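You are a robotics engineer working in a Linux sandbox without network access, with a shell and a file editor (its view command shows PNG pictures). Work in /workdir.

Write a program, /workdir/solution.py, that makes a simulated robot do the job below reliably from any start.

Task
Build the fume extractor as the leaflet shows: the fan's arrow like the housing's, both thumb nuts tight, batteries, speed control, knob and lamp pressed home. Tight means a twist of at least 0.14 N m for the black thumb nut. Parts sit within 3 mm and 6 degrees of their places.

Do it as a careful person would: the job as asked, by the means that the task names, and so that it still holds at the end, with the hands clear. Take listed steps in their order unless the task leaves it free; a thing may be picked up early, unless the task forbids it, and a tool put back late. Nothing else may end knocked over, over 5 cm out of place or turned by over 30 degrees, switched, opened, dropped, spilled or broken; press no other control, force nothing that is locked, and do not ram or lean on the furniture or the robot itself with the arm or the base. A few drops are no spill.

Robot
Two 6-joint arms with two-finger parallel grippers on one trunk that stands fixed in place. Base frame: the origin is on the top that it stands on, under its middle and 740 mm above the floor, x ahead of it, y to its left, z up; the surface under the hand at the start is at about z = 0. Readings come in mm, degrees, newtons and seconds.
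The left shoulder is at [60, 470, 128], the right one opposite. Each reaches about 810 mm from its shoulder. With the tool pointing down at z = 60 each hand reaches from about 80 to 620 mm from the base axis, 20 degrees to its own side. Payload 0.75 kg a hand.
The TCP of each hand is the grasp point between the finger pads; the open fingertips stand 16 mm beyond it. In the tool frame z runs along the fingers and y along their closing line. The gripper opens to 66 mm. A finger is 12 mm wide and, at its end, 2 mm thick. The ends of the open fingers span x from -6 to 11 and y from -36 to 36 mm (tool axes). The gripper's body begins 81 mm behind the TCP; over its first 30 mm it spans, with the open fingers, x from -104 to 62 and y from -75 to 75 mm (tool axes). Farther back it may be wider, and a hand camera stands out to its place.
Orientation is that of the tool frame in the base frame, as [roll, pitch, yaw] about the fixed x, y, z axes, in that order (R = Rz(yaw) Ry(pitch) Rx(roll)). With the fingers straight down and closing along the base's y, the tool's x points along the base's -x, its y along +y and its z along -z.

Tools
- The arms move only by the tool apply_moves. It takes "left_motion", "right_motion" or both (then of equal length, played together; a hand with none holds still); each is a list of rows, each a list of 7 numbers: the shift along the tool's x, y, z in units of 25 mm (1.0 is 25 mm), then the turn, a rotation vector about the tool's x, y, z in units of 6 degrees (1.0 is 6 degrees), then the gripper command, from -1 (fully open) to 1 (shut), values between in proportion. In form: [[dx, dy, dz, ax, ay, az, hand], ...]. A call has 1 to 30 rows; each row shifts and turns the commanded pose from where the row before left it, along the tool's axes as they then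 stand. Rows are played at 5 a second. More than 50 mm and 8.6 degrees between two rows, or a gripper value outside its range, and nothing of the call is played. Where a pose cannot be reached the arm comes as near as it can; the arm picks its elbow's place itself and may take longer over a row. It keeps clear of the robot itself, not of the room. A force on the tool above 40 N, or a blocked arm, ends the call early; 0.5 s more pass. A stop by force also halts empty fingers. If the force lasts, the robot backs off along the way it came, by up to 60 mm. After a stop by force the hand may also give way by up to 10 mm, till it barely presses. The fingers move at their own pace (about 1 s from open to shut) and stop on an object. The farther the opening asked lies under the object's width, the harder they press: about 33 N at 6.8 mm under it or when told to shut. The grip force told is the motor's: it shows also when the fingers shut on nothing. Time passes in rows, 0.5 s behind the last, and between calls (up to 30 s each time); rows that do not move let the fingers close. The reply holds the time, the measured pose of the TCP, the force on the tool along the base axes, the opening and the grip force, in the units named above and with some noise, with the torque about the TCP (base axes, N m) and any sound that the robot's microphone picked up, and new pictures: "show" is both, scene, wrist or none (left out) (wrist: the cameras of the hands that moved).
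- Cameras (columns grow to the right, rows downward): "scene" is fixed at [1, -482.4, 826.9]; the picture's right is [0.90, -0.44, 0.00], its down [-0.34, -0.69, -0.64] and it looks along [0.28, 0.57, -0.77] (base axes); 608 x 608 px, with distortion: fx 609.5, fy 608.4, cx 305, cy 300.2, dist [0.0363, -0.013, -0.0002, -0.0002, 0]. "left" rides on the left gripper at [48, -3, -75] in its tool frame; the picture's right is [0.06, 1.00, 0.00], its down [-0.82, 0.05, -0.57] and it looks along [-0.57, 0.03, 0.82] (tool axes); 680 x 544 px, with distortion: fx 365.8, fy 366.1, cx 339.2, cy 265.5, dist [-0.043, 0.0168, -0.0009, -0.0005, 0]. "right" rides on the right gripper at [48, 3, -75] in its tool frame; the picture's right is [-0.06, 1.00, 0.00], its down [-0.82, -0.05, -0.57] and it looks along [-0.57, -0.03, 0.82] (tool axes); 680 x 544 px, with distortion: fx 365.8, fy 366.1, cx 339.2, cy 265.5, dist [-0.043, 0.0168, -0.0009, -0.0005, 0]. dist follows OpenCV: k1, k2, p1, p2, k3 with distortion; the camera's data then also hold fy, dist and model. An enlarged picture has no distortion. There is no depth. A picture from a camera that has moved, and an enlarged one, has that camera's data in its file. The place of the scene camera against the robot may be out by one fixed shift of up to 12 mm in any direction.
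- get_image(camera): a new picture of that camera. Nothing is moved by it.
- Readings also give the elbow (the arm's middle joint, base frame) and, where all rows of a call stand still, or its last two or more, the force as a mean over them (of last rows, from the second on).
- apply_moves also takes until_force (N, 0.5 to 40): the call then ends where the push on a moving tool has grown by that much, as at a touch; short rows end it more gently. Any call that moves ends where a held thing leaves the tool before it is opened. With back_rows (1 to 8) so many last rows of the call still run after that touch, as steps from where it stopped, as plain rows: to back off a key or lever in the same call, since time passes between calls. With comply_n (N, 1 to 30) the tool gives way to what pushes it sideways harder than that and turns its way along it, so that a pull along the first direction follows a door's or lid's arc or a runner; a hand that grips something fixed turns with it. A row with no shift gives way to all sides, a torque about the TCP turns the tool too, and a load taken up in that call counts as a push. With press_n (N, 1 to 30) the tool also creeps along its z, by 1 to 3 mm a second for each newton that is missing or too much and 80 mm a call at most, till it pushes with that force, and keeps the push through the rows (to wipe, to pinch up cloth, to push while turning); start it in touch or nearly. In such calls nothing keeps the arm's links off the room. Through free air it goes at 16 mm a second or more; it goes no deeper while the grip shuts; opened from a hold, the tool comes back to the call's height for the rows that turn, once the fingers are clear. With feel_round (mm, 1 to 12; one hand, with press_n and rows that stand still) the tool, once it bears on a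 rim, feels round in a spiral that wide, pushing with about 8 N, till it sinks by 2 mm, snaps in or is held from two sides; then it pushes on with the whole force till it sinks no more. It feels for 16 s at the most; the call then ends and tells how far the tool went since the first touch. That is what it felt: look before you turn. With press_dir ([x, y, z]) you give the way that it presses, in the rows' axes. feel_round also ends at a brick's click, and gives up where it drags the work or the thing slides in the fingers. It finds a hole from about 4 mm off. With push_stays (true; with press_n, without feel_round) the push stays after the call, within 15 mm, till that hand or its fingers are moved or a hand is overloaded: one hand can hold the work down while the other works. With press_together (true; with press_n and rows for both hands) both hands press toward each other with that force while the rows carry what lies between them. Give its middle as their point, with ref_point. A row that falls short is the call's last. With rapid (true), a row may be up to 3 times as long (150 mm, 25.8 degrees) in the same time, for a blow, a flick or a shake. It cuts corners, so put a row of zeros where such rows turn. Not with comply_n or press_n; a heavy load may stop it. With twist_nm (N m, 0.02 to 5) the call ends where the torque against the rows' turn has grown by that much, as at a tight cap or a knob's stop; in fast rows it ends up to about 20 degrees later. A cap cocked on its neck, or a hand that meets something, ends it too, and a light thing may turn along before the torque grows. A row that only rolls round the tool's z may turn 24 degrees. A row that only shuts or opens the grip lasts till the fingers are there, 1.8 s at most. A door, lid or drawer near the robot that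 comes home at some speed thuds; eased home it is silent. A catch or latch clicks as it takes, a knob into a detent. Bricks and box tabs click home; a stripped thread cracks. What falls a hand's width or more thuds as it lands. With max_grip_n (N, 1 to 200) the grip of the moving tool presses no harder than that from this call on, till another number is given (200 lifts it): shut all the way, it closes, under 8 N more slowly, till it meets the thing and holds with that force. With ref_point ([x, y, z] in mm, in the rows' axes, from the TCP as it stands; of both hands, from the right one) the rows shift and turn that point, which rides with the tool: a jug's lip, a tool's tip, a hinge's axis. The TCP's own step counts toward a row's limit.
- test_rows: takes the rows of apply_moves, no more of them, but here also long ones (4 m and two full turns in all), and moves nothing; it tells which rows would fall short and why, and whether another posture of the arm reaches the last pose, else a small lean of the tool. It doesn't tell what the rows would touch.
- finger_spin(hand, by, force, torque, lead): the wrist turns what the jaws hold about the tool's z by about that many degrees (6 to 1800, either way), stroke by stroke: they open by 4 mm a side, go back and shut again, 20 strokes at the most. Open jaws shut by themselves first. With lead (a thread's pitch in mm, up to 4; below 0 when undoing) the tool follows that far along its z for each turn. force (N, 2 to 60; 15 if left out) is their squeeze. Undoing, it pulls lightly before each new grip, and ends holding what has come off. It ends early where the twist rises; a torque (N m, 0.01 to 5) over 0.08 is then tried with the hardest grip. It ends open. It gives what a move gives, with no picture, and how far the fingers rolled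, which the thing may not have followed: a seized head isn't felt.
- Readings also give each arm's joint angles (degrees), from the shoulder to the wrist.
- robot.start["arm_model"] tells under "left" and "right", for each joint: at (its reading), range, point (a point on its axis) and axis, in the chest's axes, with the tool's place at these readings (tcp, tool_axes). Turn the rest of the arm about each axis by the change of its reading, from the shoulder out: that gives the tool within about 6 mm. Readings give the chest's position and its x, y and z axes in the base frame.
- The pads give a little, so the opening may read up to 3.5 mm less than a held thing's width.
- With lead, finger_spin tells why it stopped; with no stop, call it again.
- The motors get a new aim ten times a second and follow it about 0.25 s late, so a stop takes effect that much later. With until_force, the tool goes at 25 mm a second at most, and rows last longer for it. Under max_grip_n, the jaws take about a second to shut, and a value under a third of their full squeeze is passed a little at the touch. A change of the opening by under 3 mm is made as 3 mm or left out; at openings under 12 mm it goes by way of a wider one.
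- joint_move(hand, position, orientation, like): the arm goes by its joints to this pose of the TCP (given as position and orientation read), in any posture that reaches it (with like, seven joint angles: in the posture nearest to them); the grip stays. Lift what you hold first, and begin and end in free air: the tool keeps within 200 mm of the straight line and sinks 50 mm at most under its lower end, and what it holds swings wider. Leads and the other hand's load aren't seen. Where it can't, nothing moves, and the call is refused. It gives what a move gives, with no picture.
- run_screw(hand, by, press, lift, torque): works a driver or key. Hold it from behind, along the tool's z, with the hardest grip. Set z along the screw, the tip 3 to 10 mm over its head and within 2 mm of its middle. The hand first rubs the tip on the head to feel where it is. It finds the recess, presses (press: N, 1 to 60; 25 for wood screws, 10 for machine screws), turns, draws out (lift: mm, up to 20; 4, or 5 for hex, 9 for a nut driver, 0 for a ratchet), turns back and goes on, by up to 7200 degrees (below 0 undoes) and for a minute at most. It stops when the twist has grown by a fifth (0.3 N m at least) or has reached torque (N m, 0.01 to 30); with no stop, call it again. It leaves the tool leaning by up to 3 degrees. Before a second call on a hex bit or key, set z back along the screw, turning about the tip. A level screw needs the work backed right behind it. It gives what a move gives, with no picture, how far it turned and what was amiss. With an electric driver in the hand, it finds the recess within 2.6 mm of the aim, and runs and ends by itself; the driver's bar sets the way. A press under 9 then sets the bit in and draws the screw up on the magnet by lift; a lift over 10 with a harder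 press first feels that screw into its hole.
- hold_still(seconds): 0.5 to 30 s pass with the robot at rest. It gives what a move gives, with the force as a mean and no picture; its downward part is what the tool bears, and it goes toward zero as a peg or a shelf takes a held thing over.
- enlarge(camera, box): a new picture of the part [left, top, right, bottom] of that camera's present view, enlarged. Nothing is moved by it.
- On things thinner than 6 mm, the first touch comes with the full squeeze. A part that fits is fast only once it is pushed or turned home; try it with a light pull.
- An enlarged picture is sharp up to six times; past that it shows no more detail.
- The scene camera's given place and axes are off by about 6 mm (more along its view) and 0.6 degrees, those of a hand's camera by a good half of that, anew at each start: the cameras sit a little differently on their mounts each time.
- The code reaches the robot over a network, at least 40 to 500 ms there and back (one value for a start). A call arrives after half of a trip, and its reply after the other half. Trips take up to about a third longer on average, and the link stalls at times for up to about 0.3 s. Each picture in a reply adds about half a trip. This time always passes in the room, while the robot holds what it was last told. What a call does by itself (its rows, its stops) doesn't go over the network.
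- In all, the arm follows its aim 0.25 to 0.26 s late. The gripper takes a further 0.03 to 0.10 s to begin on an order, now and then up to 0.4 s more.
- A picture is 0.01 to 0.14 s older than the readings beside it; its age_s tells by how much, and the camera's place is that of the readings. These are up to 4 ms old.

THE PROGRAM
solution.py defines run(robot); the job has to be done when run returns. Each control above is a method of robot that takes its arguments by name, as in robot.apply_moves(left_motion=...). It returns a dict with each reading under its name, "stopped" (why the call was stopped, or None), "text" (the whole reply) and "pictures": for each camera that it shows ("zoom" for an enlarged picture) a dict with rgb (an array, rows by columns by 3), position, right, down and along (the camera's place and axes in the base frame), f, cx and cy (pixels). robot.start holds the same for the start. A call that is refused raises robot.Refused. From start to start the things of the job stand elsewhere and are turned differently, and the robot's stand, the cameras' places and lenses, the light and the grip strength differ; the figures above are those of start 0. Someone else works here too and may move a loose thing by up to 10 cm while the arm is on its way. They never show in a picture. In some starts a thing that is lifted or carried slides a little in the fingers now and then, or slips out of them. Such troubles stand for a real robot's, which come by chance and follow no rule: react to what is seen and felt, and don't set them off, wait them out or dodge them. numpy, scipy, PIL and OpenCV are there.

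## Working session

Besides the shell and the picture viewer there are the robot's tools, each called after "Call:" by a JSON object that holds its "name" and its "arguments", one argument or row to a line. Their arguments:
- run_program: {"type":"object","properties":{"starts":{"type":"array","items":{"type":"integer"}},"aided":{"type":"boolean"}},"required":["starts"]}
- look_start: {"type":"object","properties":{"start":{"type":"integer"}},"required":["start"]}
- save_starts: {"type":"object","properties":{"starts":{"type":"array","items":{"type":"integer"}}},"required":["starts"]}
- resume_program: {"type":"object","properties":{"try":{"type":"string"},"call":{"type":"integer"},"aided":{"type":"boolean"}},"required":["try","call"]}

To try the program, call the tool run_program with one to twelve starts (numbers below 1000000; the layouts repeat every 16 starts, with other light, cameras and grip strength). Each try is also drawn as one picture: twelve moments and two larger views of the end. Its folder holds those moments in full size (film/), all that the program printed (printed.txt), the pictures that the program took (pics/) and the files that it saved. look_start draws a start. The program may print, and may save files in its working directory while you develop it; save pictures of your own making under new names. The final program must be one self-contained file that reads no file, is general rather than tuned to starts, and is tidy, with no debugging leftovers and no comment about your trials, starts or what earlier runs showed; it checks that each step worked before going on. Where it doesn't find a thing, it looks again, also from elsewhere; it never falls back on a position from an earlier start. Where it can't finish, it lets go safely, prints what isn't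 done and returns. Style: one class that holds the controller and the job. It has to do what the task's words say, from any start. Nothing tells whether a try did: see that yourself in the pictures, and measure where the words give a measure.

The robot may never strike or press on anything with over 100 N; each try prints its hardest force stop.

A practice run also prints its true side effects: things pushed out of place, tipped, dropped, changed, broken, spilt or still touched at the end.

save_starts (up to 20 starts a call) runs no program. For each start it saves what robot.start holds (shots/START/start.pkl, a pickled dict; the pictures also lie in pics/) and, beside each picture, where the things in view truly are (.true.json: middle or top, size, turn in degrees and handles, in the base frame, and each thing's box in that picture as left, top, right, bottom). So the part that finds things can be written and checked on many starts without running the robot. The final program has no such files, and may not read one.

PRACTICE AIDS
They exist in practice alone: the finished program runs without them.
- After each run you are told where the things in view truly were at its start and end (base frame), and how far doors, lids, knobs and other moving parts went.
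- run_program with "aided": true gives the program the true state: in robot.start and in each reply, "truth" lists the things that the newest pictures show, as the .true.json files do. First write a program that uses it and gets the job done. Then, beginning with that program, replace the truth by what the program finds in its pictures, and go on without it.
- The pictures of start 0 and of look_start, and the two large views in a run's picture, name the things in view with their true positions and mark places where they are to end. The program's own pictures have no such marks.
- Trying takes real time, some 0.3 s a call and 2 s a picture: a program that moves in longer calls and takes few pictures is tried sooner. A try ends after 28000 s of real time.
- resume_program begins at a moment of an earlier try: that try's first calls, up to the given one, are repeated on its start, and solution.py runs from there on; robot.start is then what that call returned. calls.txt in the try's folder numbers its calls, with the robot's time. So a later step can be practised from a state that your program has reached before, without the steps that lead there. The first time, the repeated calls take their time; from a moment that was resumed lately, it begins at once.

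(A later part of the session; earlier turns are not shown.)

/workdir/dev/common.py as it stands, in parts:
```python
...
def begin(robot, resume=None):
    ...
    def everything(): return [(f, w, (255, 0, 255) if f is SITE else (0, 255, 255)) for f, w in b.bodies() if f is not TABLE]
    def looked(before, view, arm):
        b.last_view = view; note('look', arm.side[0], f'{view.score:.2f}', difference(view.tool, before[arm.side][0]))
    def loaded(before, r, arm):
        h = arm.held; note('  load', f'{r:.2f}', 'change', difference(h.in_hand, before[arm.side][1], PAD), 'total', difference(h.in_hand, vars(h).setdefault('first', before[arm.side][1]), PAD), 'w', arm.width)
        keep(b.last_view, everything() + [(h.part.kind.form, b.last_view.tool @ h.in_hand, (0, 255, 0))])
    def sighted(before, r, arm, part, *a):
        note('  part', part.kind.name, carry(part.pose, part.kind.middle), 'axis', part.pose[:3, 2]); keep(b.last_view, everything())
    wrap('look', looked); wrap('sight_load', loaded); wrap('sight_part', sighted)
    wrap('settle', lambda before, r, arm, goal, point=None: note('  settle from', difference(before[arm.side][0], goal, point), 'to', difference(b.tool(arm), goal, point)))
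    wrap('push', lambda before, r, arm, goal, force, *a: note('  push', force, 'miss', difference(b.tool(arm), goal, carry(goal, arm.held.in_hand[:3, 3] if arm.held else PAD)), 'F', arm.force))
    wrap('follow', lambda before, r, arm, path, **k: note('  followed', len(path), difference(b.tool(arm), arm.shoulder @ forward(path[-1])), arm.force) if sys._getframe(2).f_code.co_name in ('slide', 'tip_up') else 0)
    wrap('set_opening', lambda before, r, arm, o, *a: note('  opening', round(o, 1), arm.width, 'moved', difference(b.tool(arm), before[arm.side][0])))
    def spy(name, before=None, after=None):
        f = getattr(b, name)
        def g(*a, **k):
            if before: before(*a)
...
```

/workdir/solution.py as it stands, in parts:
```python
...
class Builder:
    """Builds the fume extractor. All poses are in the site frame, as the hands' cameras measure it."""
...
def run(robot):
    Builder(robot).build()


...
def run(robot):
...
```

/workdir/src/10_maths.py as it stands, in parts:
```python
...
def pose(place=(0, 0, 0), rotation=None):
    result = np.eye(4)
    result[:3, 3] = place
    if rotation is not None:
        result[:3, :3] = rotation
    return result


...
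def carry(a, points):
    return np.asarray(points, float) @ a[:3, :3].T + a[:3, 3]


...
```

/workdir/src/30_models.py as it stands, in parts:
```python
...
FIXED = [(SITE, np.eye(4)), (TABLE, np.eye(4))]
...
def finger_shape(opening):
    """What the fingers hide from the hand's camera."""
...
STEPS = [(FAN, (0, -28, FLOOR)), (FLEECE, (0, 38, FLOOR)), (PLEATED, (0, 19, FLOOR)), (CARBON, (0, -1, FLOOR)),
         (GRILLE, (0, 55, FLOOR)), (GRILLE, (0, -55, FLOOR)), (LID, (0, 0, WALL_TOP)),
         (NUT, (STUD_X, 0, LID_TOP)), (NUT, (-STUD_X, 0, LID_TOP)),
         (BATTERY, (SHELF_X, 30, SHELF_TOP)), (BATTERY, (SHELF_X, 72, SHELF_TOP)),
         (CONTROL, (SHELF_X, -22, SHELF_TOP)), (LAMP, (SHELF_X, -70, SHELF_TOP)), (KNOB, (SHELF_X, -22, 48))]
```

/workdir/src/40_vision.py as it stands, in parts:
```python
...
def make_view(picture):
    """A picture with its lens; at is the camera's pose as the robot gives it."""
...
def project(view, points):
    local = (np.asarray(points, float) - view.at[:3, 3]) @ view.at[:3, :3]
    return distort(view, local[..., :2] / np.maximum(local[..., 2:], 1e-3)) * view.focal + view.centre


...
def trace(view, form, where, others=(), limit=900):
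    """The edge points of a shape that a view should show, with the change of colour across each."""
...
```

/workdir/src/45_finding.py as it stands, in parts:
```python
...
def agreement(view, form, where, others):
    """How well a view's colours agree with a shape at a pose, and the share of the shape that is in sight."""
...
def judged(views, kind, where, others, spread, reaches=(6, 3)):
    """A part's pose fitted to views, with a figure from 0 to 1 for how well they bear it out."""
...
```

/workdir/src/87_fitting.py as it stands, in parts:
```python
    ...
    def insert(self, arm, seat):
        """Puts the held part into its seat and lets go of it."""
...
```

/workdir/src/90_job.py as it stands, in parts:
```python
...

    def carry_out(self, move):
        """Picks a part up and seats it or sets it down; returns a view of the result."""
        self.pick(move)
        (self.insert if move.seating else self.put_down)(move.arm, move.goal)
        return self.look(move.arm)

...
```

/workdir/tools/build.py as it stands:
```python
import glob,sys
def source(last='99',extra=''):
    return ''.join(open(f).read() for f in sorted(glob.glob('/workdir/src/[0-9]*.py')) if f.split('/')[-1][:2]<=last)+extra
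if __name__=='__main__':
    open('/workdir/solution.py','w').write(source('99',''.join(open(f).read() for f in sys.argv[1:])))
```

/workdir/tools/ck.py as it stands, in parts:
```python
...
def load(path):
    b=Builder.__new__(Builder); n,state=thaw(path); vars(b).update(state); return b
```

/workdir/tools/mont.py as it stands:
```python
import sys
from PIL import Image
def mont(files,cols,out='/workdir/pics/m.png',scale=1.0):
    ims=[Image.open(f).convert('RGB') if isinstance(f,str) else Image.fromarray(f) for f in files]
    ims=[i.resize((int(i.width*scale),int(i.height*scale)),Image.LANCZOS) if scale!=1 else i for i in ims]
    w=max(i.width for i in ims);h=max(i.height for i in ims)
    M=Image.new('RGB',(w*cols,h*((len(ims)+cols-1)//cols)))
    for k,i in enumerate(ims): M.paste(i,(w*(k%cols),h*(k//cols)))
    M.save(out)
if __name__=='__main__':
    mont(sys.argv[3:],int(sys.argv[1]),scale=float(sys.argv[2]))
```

```bash
cd /workdir; ls runs/015_start4/pics | head -12; cat runs/015_start4/pics/$(ls runs/015_start4/pics | grep json | sed -n 5p) | head -c 900; echo; grep -c "\] look" runs/015_start4/notes.txt; ls runs/015_start4/pics/*.png | wc -l; python3 - <<'E'
import pickle
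s=pickle.load(open('/workdir/shots/4/start.pkl','rb')); print({k:(v if k!='rgb' else v.shape) for k,v in s['pictures']['left'].items()})
E
rm -rf runs/00[2-9]* runs/010* ; du -sh runs/015_start4/*  | sort -h | tail -4
```

```text
000_left.json
000_left.png
000_right.json
000_right.png
000_scene.json
000_scene.png
006_right.json
006_right.png
009_right.json
009_right.png
011_right.json
011_right.png
{"position": [418.4, -85.7, 263.9], "right": [0.8766, 0.3288, -0.3513], "down": [0.3147, -0.9441, -0.0983], "along": [-0.364, -0.0244, -0.9311], "f": 365.8, "cx": 339.2, "cy": 265.5, "fy": 366.1, "dist": [-0.043, 0.0168, -0.0009, -0.0005, 0], "model": "radial", "age_s": 0.047}
181
184
{'position': array([240.6, 203.9, 368. ]), 'right': array([-0.0561,  0.9983,  0.0153]), 'down': array([0.8236, 0.0377, 0.5659]), 'along': array([ 0.5644,  0.0443, -0.8243]), 'f': 365.8, 'cx': 339.2, 'cy': 265.5, 'fy': 366.1, 'dist': array([-0.043 ,  0.0168, -0.0009, -0.0005,  0.    ]), 'model': 'radial', 'age_s': 0.023, 'rgb': (544, 680, 3)}
15M	runs/015_start4/ck179.pkl
15M	runs/015_start4/ck188.pkl
15M	runs/015_start4/ck212.pkl
81M	runs/015_start4/pics
```

```bash
cd /workdir; cat > dev/record.py <<'E'
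LOOKS = []
def record_look(b, arm, view, n):
    f, stack, names = sys._getframe(1), [], None
    while f:
        if f.f_code.co_name not in ('g', 'looked', 'look', '<lambda>', 'go_on', 'persist', 'build', 'run', '<module>'):
            stack.append(f.f_code.co_name)
            if names is None and 'part' in f.f_locals and f.f_locals['part'] is not None: names = [i for i, p in enumerate(b.parts) if p is f.f_locals['part']]
        f = f.f_back
    LOOKS.append(dict(n=n, side=arm.side, at=view.at, tool=view.tool, opening=arm.held.width if arm.held else arm.width, stack=stack, part=names and names[0], score=view.score,
                      held=arm.held and ([p is arm.held.part for p in b.parts].index(True), arm.held.in_hand), poses=[p.pose for p in b.parts], fitted=[p.fitted for p in b.parts]))
E
cat > tools/replay.py <<'E'
import sys,pickle,glob,json,os,numpy as np,cv2
d='/workdir/runs/'+sys.argv[1]; limit=int(sys.argv[2]); s=int(d.split('start')[-1])
log=pickle.load(open(d+'/log.pkl','rb')); pics=sorted([f for f in glob.glob(d+'/pics/*.png') if not os.path.basename(f).startswith('000')],key=lambda f:int(os.path.basename(f).split('_')[0]))
class Done(BaseException): pass
class Fake:
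    Refused=KeyError; start=pickle.load(open(f'/workdir/shots/{s}/start.pkl','rb')); i=0; p=0
    def __getattr__(s,name):
        def call(**k):
            if s.i>=min(limit,len(log)): raise Done
            n,kk,r=log[s.i]; s.i+=1; assert n==name,(s.i,n,name)
            for key in k:
                if 'motion' in key: assert np.allclose(k[key],kk[key],atol=2e-2),(s.i,)
            if 'show' in k:
                f=pics[s.p]; s.p+=1; side=os.path.basename(f)[:-4].split('_')[1]
                r=dict(r,pictures={side:dict(json.load(open(f[:-4]+'.json')),rgb=cv2.imread(f)[...,::-1].copy())})
            return r
        return call
exec(open(d+'/solution.py').read()); exec(open('/workdir/dev/record.py').read())
os.makedirs('/tmp/rp/'+sys.argv[1],exist_ok=True); os.chdir('/tmp/rp/'+sys.argv[1])
checkpoint=lambda *a,**k:0; end=lambda:0; old=Builder.look
def look(self,arm):
    v=old(self,arm); record_look(self,arm,v,ROBOT.n); return v
Builder.look=look
try: run(Fake())
except Done: pass
finally: pickle.dump(LOOKS,open(d+'/looks.pkl','wb')); print(d,len(LOOKS),ROBOT.n)
E
export OMP_NUM_THREADS=1 OPENBLAS_NUM_THREADS=1
(python3 tools/replay.py 015_start4 820; python3 tools/replay.py 015_start10 74;  python3 tools/replay.py 015_start1 375 ) > /tmp/r1.txt 2>&1 &
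(python3 tools/replay.py 015_start14 969; python3 tools/replay.py 015_start3 1323) > /tmp/r2.txt 2>&1 &
sleep 100; tail -n 5 /tmp/r1.txt /tmp/r2.txt; sed -n '/inventory/,/RECOVER/p' runs/015_start4/notes.txt | cut -c1-170
```

```text
==> /tmp/r1.txt <==

==> /tmp/r2.txt <==
[40 90s] CHECKPOINT inventory
[40 90s] STAND UP (array([-207.6,  156.2,   12.6]), array([-0.09, -1.  ,  0.  ]))
[44 131s]   push 3.0 miss [ 0.35 -0.18  1.06 -0.08 -0.14  0.08] F [-0.1 -1.8 13.3]
[45 133s]   followed 5 [-2.25 -4.41  1.15 -0.69  0.21 -0.1 ] [-5.   5.2  6.8]
[49 139s] look l 0.79 [ 0.32 -0.04  0.39 -0.11 -0.04 -0.12]
[51 144s] look l 0.86 [ 0.71 -0.89 -0.79  0.14 -0.04  0.12]
[51 144s] EXAMINE fan True (array([-187.6,  156.7,   12.6]), array([-0.06, -1.  , -0.  ]))
[51 144s] CHECKPOINT in 0
[51 144s] STAND UP (array([-187.6,  156.7,   12.6]), array([-0.06, -1.  , -0.  ]))
[53 154s] look l 0.00 [-0.   0.1 -0.   0.   0.   0. ]
[54 156s]   settle from [ 0.23  0.22 -0.27  0.04 -0.14  0.18] to [ 0.23  0.22 -0.27  0.04 -0.14  0.18]
[56 165s]   followed 23 [-5.   -0.71  2.94 -0.13  0.24 -0.2 ] [-6.4  7.9 17.4]
[60 172s] look l 0.78 [ 0.54  0.15  0.33 -0.11  0.02 -0.04]
[62 176s] look l 0.86 [ 0.35 -0.83 -0.17  0.09  0.11 -0.02]
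[62 176s] EXAMINE fan False (array([-130.4,  156.7,   45.7]), array([-0.  , -1.  ,  0.06]))
[62 176s] TROUBLE in stand_up Lost('the fan did not stand up') ['stand_up', 'tip_up']
[62 176s] BACK OFF
[62 176s] RECOVER fan (array([-130.4,  156.7,   45.7]), array([-0.  , -1.  ,  0.06]))
```

```bash
cd /workdir; cat > tools/pic.py <<'E'
"""pic.py RUN cols scale n n n : raw pictures of the looks at or before the call numbers"""
import sys,glob,os,re
sys.path.insert(0,'/workdir/tools')
from mont import mont
def files(run):
    d='/workdir/runs/'+run
    pics=sorted([f for f in glob.glob(d+'/pics/*.png') if not os.path.basename(f).startswith('000')],key=lambda f:int(os.path.basename(f).split('_')[0]))
    ns=[int(m[1]) for l in open(d+'/notes.txt') for m in [re.match(r'\[(\d+) \d+s\] look',l)] if m]
    return dict(zip(ns,pics))
if __name__=='__main__':
    run=sys.argv[1];out=[]
    for a in sys.argv[4:]:
        if 'start' in a: run=a;continue
        F=files(run); n=max(k for k in F if k<=int(a.strip('o')))
        out.append(f'/workdir/runs/{run}/looks/{n}.jpg' if 'o' in a else F[n])
    mont(out,int(sys.argv[2]),scale=float(sys.argv[3]))
E
python3 tools/pic.py 015_start4 3 0.7 51 53 60 183 670 313; python3 - <<'E'
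import pickle,numpy as np
for f,a,b in (('015_start4',52,57),):
    L=pickle.load(open(f'/workdir/runs/{f}/log.pkl','rb'))
    for i in range(a,b): n,k,r=L[i]; print(i+1,r['left_position'],r['left_orientation'],r['left_force'])
E
grep -n "followed 23" runs/014*/notes.txt | cut -c1-150
```

```text
53 [96.2, 182.6, 53.8] [-176.8, -20.7, -4.7] [-1.1, -6.5, -1.6]
54 [96.7, 182.6, 29.9] [-177.1, -20.9, -4.5] [-0.7, -0.8, 4.9]
55 [116.8, 182.7, 30.4] [-177.3, -20.6, -4.4] [-2.3, -5.3, -1.8]
56 [207.7, 186.5, 104.7] [-176.9, 5.2, -3.7] [-6.4, 7.9, 17.4]
57 [208.2, 186.4, 104.7] [-177.0, 5.0, -3.8] [3.5, -4.4, 0.6]
runs/014_start12/notes.txt:36:[55 162s]   followed 23 [-6.45  0.14  1.19  0.37  0.6  -0.72] [-6.3  7.9 13.6]
runs/014_start7/notes.txt:29:[44 156s]   followed 23 [-3.78  1.11  2.15 -0.    0.41 -0.17] [-6.6  7.8 15.9]
```

View /workdir/pics/m.png

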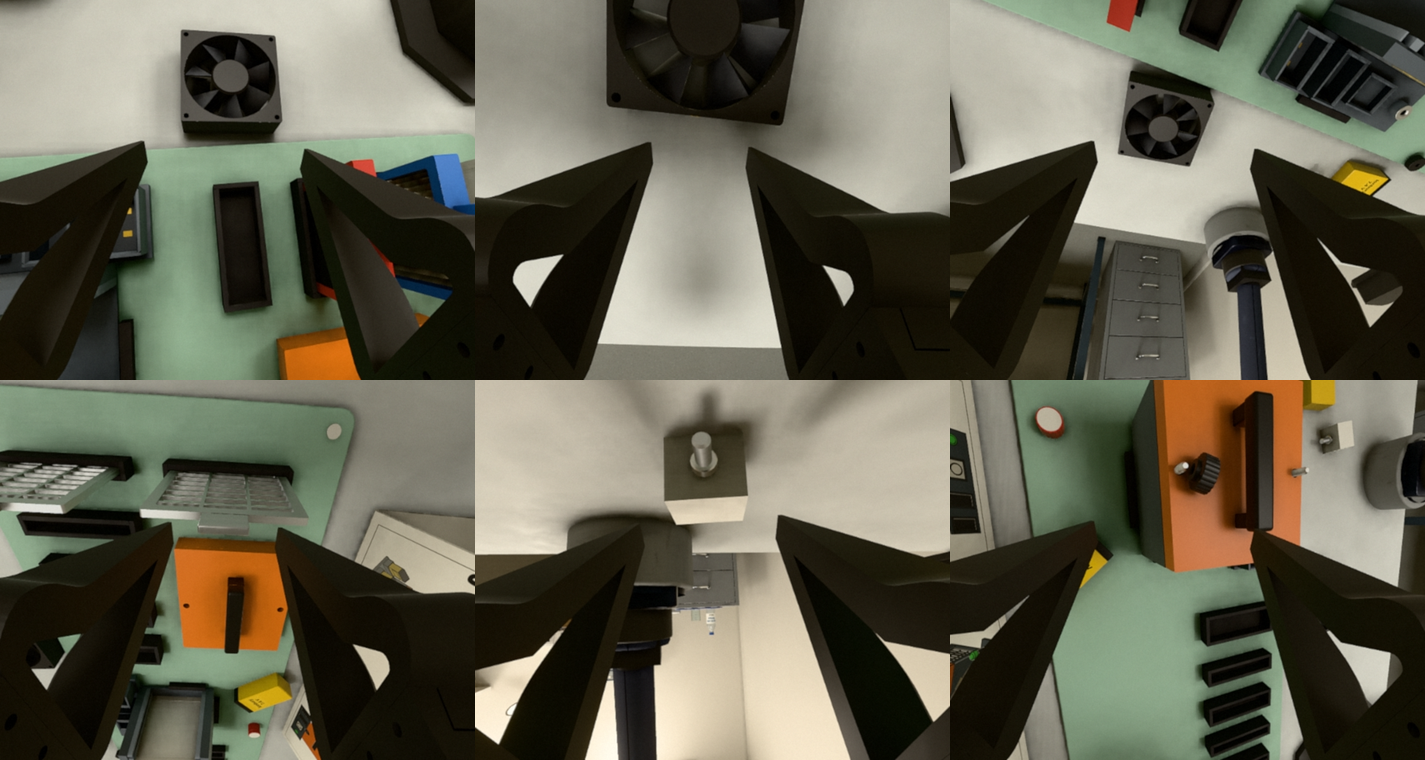

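```bash
cd /workdir; cat > tools/looks.py <<'E'
exec(open('/workdir/tools/lib.py').read())
from pic import files
class Looks:
    def __init__(s,run): s.run=run; s.L={l['n']:l for l in pickle.load(open(f'/workdir/runs/{run}/looks.pkl','rb'))}; s.F=files(run)
    def view(s,n):
        l=s.L[n];f=s.F[n]; v=make_view(dict(json.load(open(f[:-4]+'.json')),rgb=cv2.imread(f)[...,::-1].copy()))
        v.at,v.tool,v.n=l['at'],l['tool'],n; v.blockers=[(finger_shape(l['opening']),v.tool)]; return v
    def bodies(s,n,without=None): return FIXED+[(k.form,p) for i,((k,_),p) in enumerate(zip(STEPS,s.L[n]['poses'])) if p is not None and i!=without]
def overlay(v,bodies,box=None,scale=1):
    im=cv2.resize(v.rgb,None,fx=scale,fy=scale,interpolation=cv2.INTER_CUBIC)
    for form,where,c in bodies:
        for u,w in ((trace(v,form,where,[(f,w) for f,w,_ in bodies if f is not form],2500).pixels+.5)*scale-.5).round().astype(int): im[w,u]=c
    return im
def crop(v,form,where,size=240,pad=1.5,others=()):
    px=project(v,carry(where,form.corners)); c=(px.min(0)+px.max(0))/2; h=np.ptp(px,axis=0).max()/2*pad; k=size/2/h
    M=np.array([[k,0,size/2-k*c[0]],[0,k,size/2-k*c[1]]]); im=cv2.warpAffine(v.rgb,M,(size,size),flags=cv2.INTER_CUBIC)
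    for u,w in (trace(v,form,where,others,2500).pixels@M[:,:2].T+M[:,2]).round().astype(int).clip(0,size-1): im[w,u]=(255,0,255)
    return im
E
sleep 200; tail -n 5 /tmp/r1.txt /tmp/r2.txt; ls runs/015*/looks.pkl; free -m | head -2
```

```text
==> /tmp/r1.txt <==
knob: there is no free way for the arm
knob: there is no free way for the arm
FAILED 13 the knob could not be fitted
The fume extractor is built.
/workdir/runs/015_start10 32 74

==> /tmp/r2.txt <==
knob: the knob lies where it can't be grasped
knob: the knob lies where it can't be grasped
FAILED 13 the knob could not be fitted
The fume extractor is built.
/workdir/runs/015_start14 208 969
runs/015_start10/looks.pkl
runs/015_start14/looks.pkl
runs/015_start4/looks.pkl
               total        used        free      shared  buff/cache   available
Mem:            3984        1430        2202          13         579        2554
```

```bash
cd /workdir; cat > /tmp/q.py <<'E'
exec(open('/workdir/tools/looks.py').read())
import collections
R=collections.defaultdict(list);ims=[]
for run in sys.argv[1:]:
    if not os.path.exists(f'/workdir/runs/{run}/looks.pkl'): continue
    K=Looks(run);ns=sorted(K.L)
    for n,m in zip(ns,ns[1:]):
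        l=K.L[n]; st=l['stack']
        what='sight' if 'sight_part' in st else 'gauge' if 'gauge' in st or 'carry_out' in st[:2] else None
        if not what: continue
        i=l['part']
        if 'carry_out' in st[:2]: i=K.L[ns[ns.index(n)-1]]['held']; i=i and i[0]
        if i is None or i==[] : continue
        kind=STEPS[i][0]; w=K.L[m]['poses'][i]; w=l['poses'][i] if w is None else w
        if w is None: continue
        v=K.view(n); o=K.bodies(n,i); r=judged([v],kind,w,o,[2,2,1,1,1,2],(6,3)); c,sh=agreement(v,kind.form,r.pose,o)
        R[kind.name,what].append((r.score,c,sh,run[9:],n))
        if r.quality<.42: ims.append(crop(v,kind.form,r.pose,200,1.4,o)); cv2.putText(ims[-1],f'{run[9:]}:{n} s{r.score:.2f} c{c:.2f}',(2,12),0,.45,(0,255,0),1)
for k,v in sorted(R.items()):
    a=np.array([x[:3] for x in v]); print(k,len(v),'score',np.percentile(a[:,0],[0,20,50]),'colour',np.percentile(a[:,1],[0,20,50]),'share',a[:,2].min().round(2))
mont(ims[:48],8); print(len(ims))
E
sleep 60; ls runs/015*/looks.pkl; python3 /tmp/q.py 015_start4 015_start14 015_start1 015_start3
```

```text
runs/015_start1/looks.pkl
runs/015_start10/looks.pkl
runs/015_start14/looks.pkl
runs/015_start3/looks.pkl
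runs/015_start4/looks.pkl
('battery', 'gauge') 25 score [0.32 0.67 0.79] colour [0.89 0.95 0.96] share 0.31
('battery', 'sight') 34 score [0.16 0.85 0.89] colour [0.38 0.96 0.97] share 0.56
('carbon filter', 'gauge') 4 score [0.88 0.89 0.9 ] colour [0.95 0.95 0.95] share 0.56
('carbon filter', 'sight') 8 score [0.83 0.84 0.86] colour [0.98 0.98 0.98] share 0.91
('fan', 'gauge') 5 score [0.36 0.45 0.51] colour [0.95 0.95 0.96] share 0.72
('fan', 'sight') 8 score [0.74 0.75 0.79] colour [0.95 0.96 0.97] share 0.92
('fleece filter', 'gauge') 4 score [0.86 0.87 0.89] colour [0.94 0.95 0.95] share 0.94
('fleece filter', 'sight') 8 score [0.75 0.76 0.79] colour [0.93 0.93 0.94] share 0.91
('grille', 'gauge') 15 score [0.47 0.6  0.74] colour [0.57 0.69 0.75] share 0.3
('grille', 'sight') 16 score [0.75 0.77 0.82] colour [0.61 0.64 0.69] share 0.91
('knob', 'gauge') 10 score [0.26 0.35 0.82] colour [0.29 0.38 0.79] share 0.49
('knob', 'sight') 8 score [0.85 0.86 0.88] colour [0.8  0.84 0.86] share 1.0
('lamp', 'gauge') 15 score [0.63 0.68 0.74] colour [0.6  0.75 0.92] share 0.46
('lamp', 'sight') 11 score [0.01 0.65 0.68] colour [0.   0.89 0.9 ] share 1.0
('lid', 'gauge') 4 score [0.75 0.76 0.78] colour [0.94 0.95 0.96] share 0.52
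('lid', 'sight') 8 score [0.76 0.77 0.79] colour [0.93 0.94 0.95] share 0.51
('pleated filter', 'gauge') 4 score [0.86 0.86 0.86] colour [0.96 0.97 0.97] share 0.68
('pleated filter', 'sight') 8 score [0.82 0.84 0.86] colour [0.86 0.87 0.92] share 0.87
('speed control', 'gauge') 5 score [0.37 0.53 0.79] colour [0.72 0.81 0.94] share 0.84
('speed control', 'sight') 18 score [0.07 0.43 0.68] colour [0.42 0.54 0.74] share 0.95
('thumb nut', 'gauge') 35 score [0.09 0.29 0.7 ] colour [0.3  0.65 0.76] share 0.99
('thumb nut', 'sight') 28 score [0.29 0.62 0.69] colour [0.86 0.94 0.96] share 1.0
72
```

View /workdir/pics/m.png

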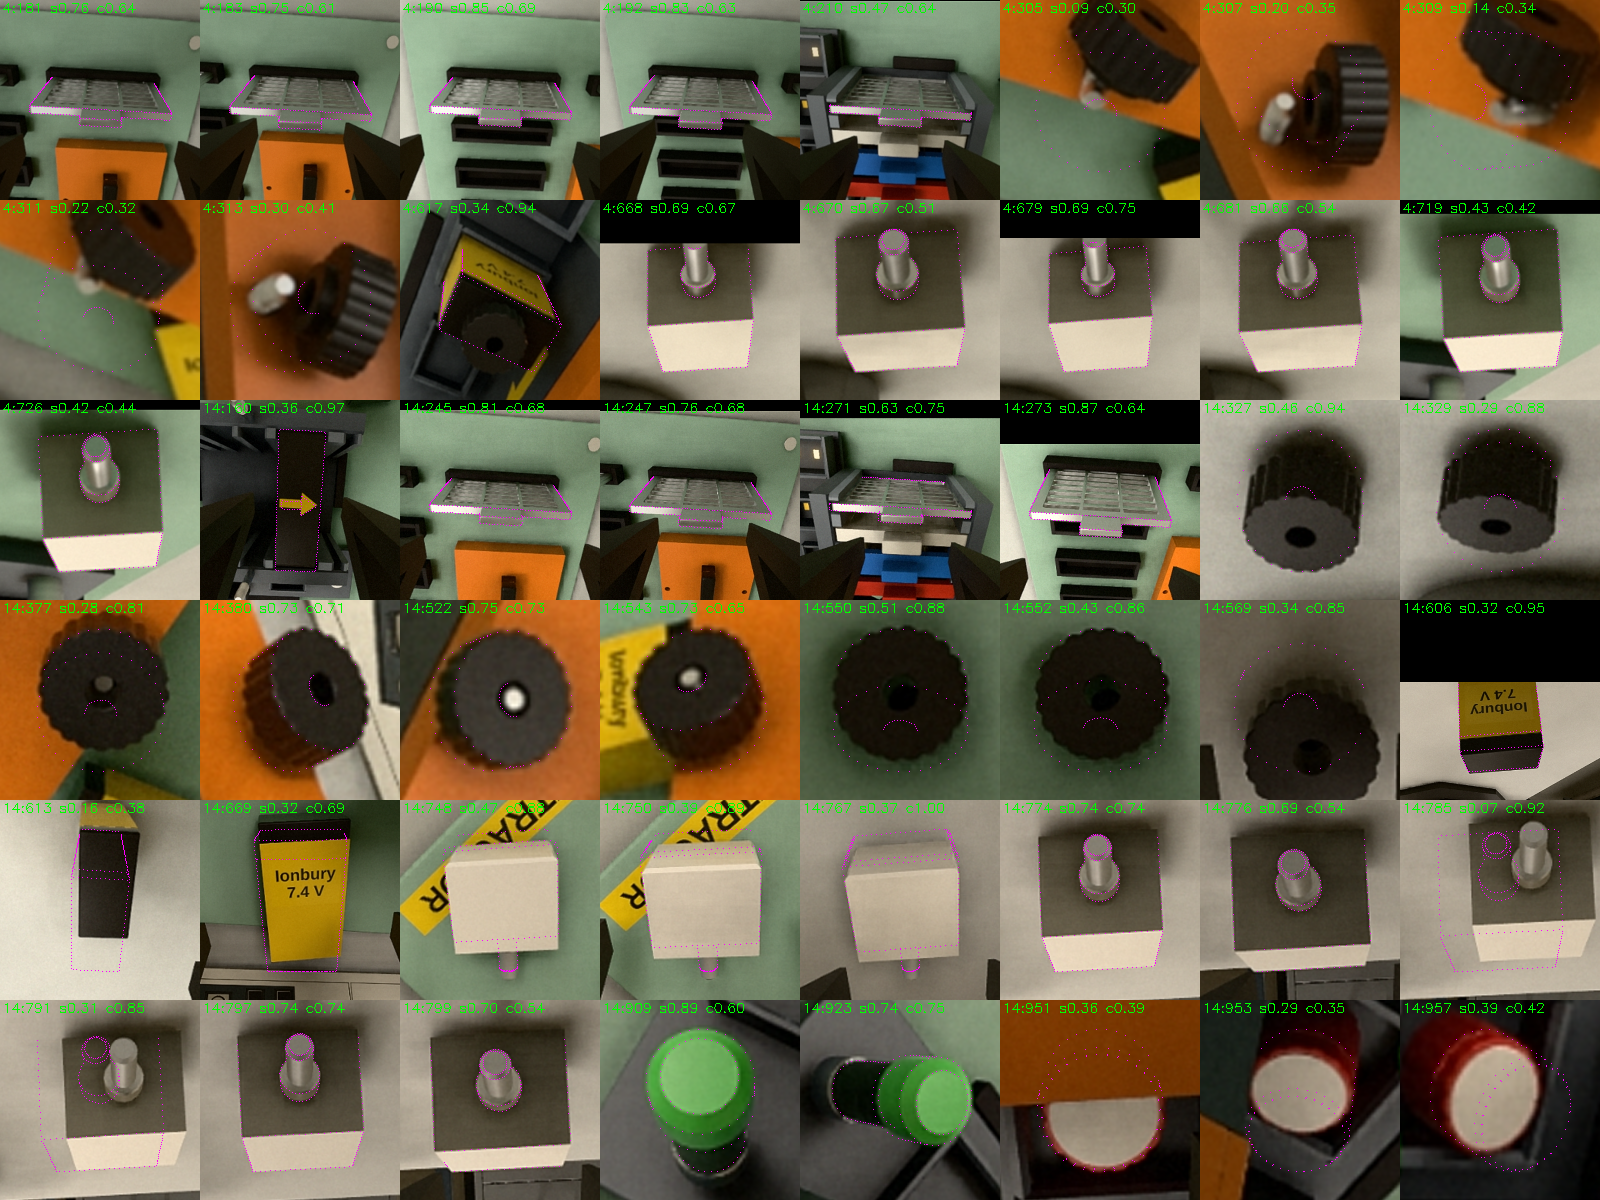

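```bash
cd /workdir; cat > /tmp/n.py <<'E'
exec(open('/workdir/tools/looks.py').read())
K=Looks('015_start4');ims=[]
w=pose((38,0,114))
for n in (305,307,309,311,313):
    v=K.view(n); px=project(v,np.array([35,1,125.])); d=np.linalg.norm(v.at[:3,3]-[35,1,125]); h=24*366/d;k=200/h
    ims.append(cv2.warpAffine((255*(v.rgb/255)**.6).astype(np.uint8),np.array([[k,0,200-k*px[0]],[0,k,200-k*px[1]]]),(400,400),flags=cv2.INTER_CUBIC))
v=K.view(617); px=project(v,np.array([-80,28,94.])); k=4
ims.append(cv2.warpAffine((255*(v.rgb/255)**.6).astype(np.uint8),np.array([[k,0,200-k*px[0]],[0,k,200-k*px[1]]]),(400,400),flags=cv2.INTER_CUBIC))
mont(ims,3)
E
python3 /tmp/n.py; awk -F'[][ ]' '$2>=584 && $2<=676' runs/015_start14/notes.txt | grep -v "settle\|CHECK" | cut -c1-175
```

```text
[584 1341s] PLAN battery right w 38 tilt 36 -> 52 [-220. -125.    0.] cost 80
[584 1341s] TROUBLE in pick Trouble('there is no free way for the arm') ['pick', 'travel', 'route']
[584 1341s] BACK OFF
[586 1349s]   opening 73.7 65.7 moved [-0.1 -0.1  0.1  0.   0.   0. ]
[587 1352s] PLAN battery right w 38 tilt 44 -> 45 [-235.  155.    0.] cost 85
[589 1367s] look r 0.47 [-0.02 -0.59 -0.13 -0.01 -0.03 -0.73]
[589 1367s]   part battery [   8.33 -362.3    12.92] axis [0.86 0.51 0.02]
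[591 1371s] look r 0.58 [ 0.  -0.  -0.1  0.   0.   0. ]
[591 1371s]   part battery [   7.58 -362.14   11.74] axis [0.86 0.51 0.  ]
[595 1377s]   opening 0 37.2 moved [ 0.81 -1.33 -0.11  0.16  0.11 -0.11]
[599 1389s] look r 0.65 [ 0.   -0.11 -0.39  0.    0.   -0.1 ]
[599 1389s]   load 0.93 change [ 0.98  2.18 -0.2   0.83 -0.38 -0.17] total [ 0.98  2.18 -0.2   0.83 -0.38 -0.17] w 37.2
[602 1394s]   push 1.5 miss [ 2.17  1.27  3.32  0.65  0.16 -0.36] F [3.4 7.9 8.9]
[604 1398s]   opening 54 54.2 moved [-0.08 -1.06 -1.01 -0.41 -0.06  0.13]
[606 1401s] look r 0.61 [ 0.2   0.3   1.03  0.13 -0.01 -0.07]
[608 1406s] look r 0.00 [-0.1  -0.1   0.43  0.09 -0.03 -0.02]
[610 1411s] look r 0.55 [ 1.86  1.33 -0.93 -0.38  0.18 -0.27]
[610 1411s] EXAMINE battery True (array([-236.4,  157.1,   37.1]), array([-0.04,  0.  ,  1.  ]))
[610 1411s]   lies (array([-236.4,  157.1,   37.1]), array([-0.04,  0.  ,  1.  ]))
[610 1411s] PLAN battery left w 20 tilt 6 -> 7 seat cost 12
[613 1428s] look l 0.72 [-0.1  0.1 -0.2 -0.   0.  -0. ]
[613 1428s] TROUBLE in pick Lost('the battery is not where it was') ['pick', 'sight_part']
[613 1428s] BACK OFF
[613 1428s] RECOVER battery (array([-236.4,  157.1,   37.1]), array([-0.04,  0.  ,  1.  ]))
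[615 1433s] look l 0.85 [ 0.05 -0.19 -0.04  0.03  0.03 -0.05]
[617 1438s] look l 0.93 [ 0.33 -0.55 -0.41  0.03  0.07 -0.  ]
[617 1438s] FOUND battery (array([-224.4,  161. ,   35. ]), array([-0., -0.,  1.]))
[617 1438s] PLAN battery left w 20 tilt 23 -> 22 seat cost 12
[619 1448s] look l 0.66 [ 0.08 -2.1  -2.61 -0.26 -0.01  0.03]
[619 1448s]   part battery [-224.01  159.49   32.04] axis [-0.01 -0.01  1.  ]
[621 1452s] look l 0.64 [ 0.16 -0.31 -0.46  0.2  -0.01  0.03]
[621 1452s]   part battery [-224.53  159.86   33.03] axis [-0.   -0.01  1.  ]
[623 1456s]   opening 0 19.5 moved [-0.19  0.59 -1.32  0.3  -0.16  0.18]
[627 1466s] look l 0.73 [-0.67 -1.09  0.64  0.16 -0.11  0.03]
[627 1466s]   load 0.75 change [ 0.03 -0.02 -1.54 -0.19 -1.1   0.03] total [ 0.03 -0.02 -1.54 -0.19 -1.1   0.03] w 19.5
[629 1470s] look l 0.63 [-0.2  -0.34 -0.49  0.16 -0.03  0.06]
[629 1470s]   load 0.75 change [-0.07  0.04 -0.15 -0.15 -1.15  0.09] total [-0.01  0.02 -1.69 -0.34 -2.26  0.12] w 19.5
[636 1480s]   push 2.0 miss [ 0.19  0.26  4.29  0.01 -0.31 -0.05] F [-2.1  1.9 12.1]
[638 1482s] look l 0.65 [ 0.03 -0.2   0.54 -0.01 -0.19  0.06]
[638 1482s]   load 0.75 change [ 0.    0.07 -0.17  0.03 -0.79 -0.13] total [ 0.02  0.09 -1.85 -0.31 -3.04 -0.01] w 19.4
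[645 1492s]   push 2.0 miss [-1.34  0.74 -2.25  0.17 -0.04  0.25] F [-0.7 -3.7  7. ]
[646 1494s]   push 4.0 miss [-1.18  0.36  5.07  0.25 -0.31  0.25] F [-2.   0.1 15.8]
[650 1501s]   opening 36 36.4 moved [-0.1 -0.2 -0.  -0.  -0.   0. ]
[652 1505s] look l 0.74 [-0.33 -0.43  0.46 -0.01 -0.3   0.02]
[654 1510s] look l 0.80 [-0.32 -0.26  0.01  0.04 -0.07 -0.06]
[654 1510s] GAUGE battery 3.4 q0.73 [-0.22 -0.17  3.39 -0.2  -0.48 -0.22]
[654 1510s] PRESS DOWN battery 30.0
[657 1520s] look l 0.73 [-0.85 -0.91 -0.26  0.06 -0.    0.18]
[659 1525s]   push 5.0 miss [ 0.02 -1.29  1.85 -0.42 -0.22  0.04] F [ 1.4 -5.7 10.8]
[660 1528s]    TEXT heard: snap
[664 1534s] look l 0.78 [-0.06  0.07 -0.71  0.06 -0.02  0.1 ]
[666 1539s] look l 0.77 [-0.48 -1.09 -0.49 -0.05 -0.04  0.29]
[666 1539s] GAUGE battery -0.3 q0.73 [ 0.02  0.39 -0.3   1.12  0.2   0.15]
[666 1539s] PLAN battery right w 38 tilt 7 -> 0 [ -19.69 -177.5    18.  ] cost 86
[669 1552s] look r 0.67 [-0.68 -0.5   1.62  0.11 -0.15 -0.22]
[669 1552s] TROUBLE in pick Lost('the battery is not where it was') ['pick', 'sight_part']
[669 1552s] BACK OFF
[671 1555s]   opening 74.0 66.0 moved [ 0.  -0.1  0.  -0.  -0.   0. ]
[672 1557s] RECOVER battery (array([124.4, -83.8,  22.5]), array([-0.98, -0.18, -0.04]))
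[674 1561s] look r 0.66 [-1.5  -0.8  -1.08  0.07  0.23 -0.2 ]
[676 1565s] look r 0.70 [-0.98  0.01  0.05 -0.37 -0.01  0.06]
[676 1565s] FOUND battery (array([117.6, -81.7,  18. ]), array([-0.99, -0.15, -0.  ]))
[676 1565s] PLAN battery right w 38 tilt 0 -> 0 [ -19.69 -177.5    18.  ] cost 82
```

View /workdir/pics/m.png

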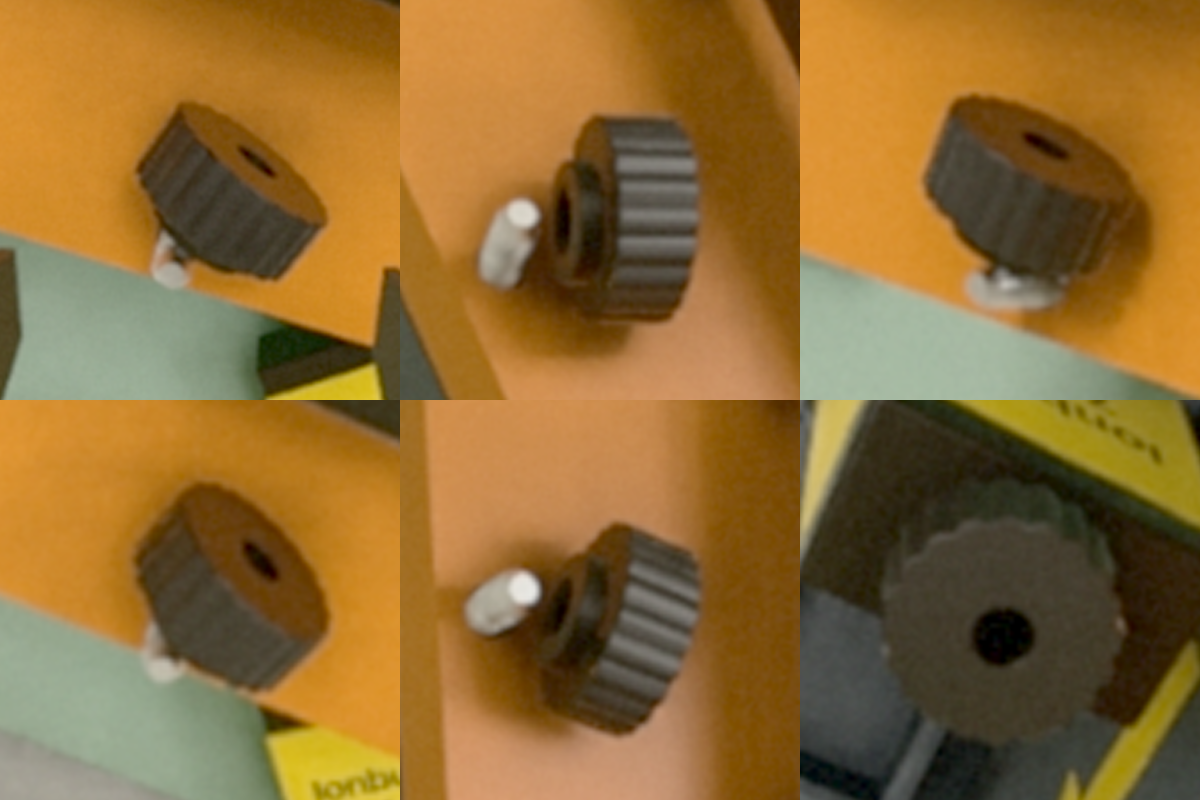

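```bash
cd /workdir; wc -l src/* dev/* tools/*
```

```text
    80 src/10_maths.py
   129 src/20_solids.py
   201 src/30_models.py
   210 src/40_vision.py
   267 src/45_finding.py
   141 src/50_arm.py
    48 src/55_room.py
   230 src/60_motion.py
   121 src/70_looking.py
    73 src/75_inventory.py
    88 src/80_planning.py
   118 src/85_handling.py
    91 src/86_sliding.py
   136 src/87_fitting.py
   120 src/90_job.py
     4 src/99_end.py
   112 dev/common.py
    44 dev/expA.py
    74 dev/expB.py
    28 dev/full.py
    10 dev/record.py
    14 dev/stair.py
    13 dev/survey.py
    81 tools/ba.py
    19 tools/ba0.py
    47 tools/ba2.py
    38 tools/base.py
     5 tools/build.py
     4 tools/ck.py
    35 tools/dry.py
    12 tools/ed.py
    56 tools/expl.py
    34 tools/findtest.py
    28 tools/kcal.py
    29 tools/kin.py
    31 tools/lib.py
    18 tools/looks.py
    32 tools/meas.py
    11 tools/mont.py
    16 tools/pic.py
    36 tools/plantest.py
    63 tools/pm.py
    26 tools/replay.py
    14 tools/stiff.py
    14 tools/sumry.py
    16 tools/truth.py
  3017 total
```

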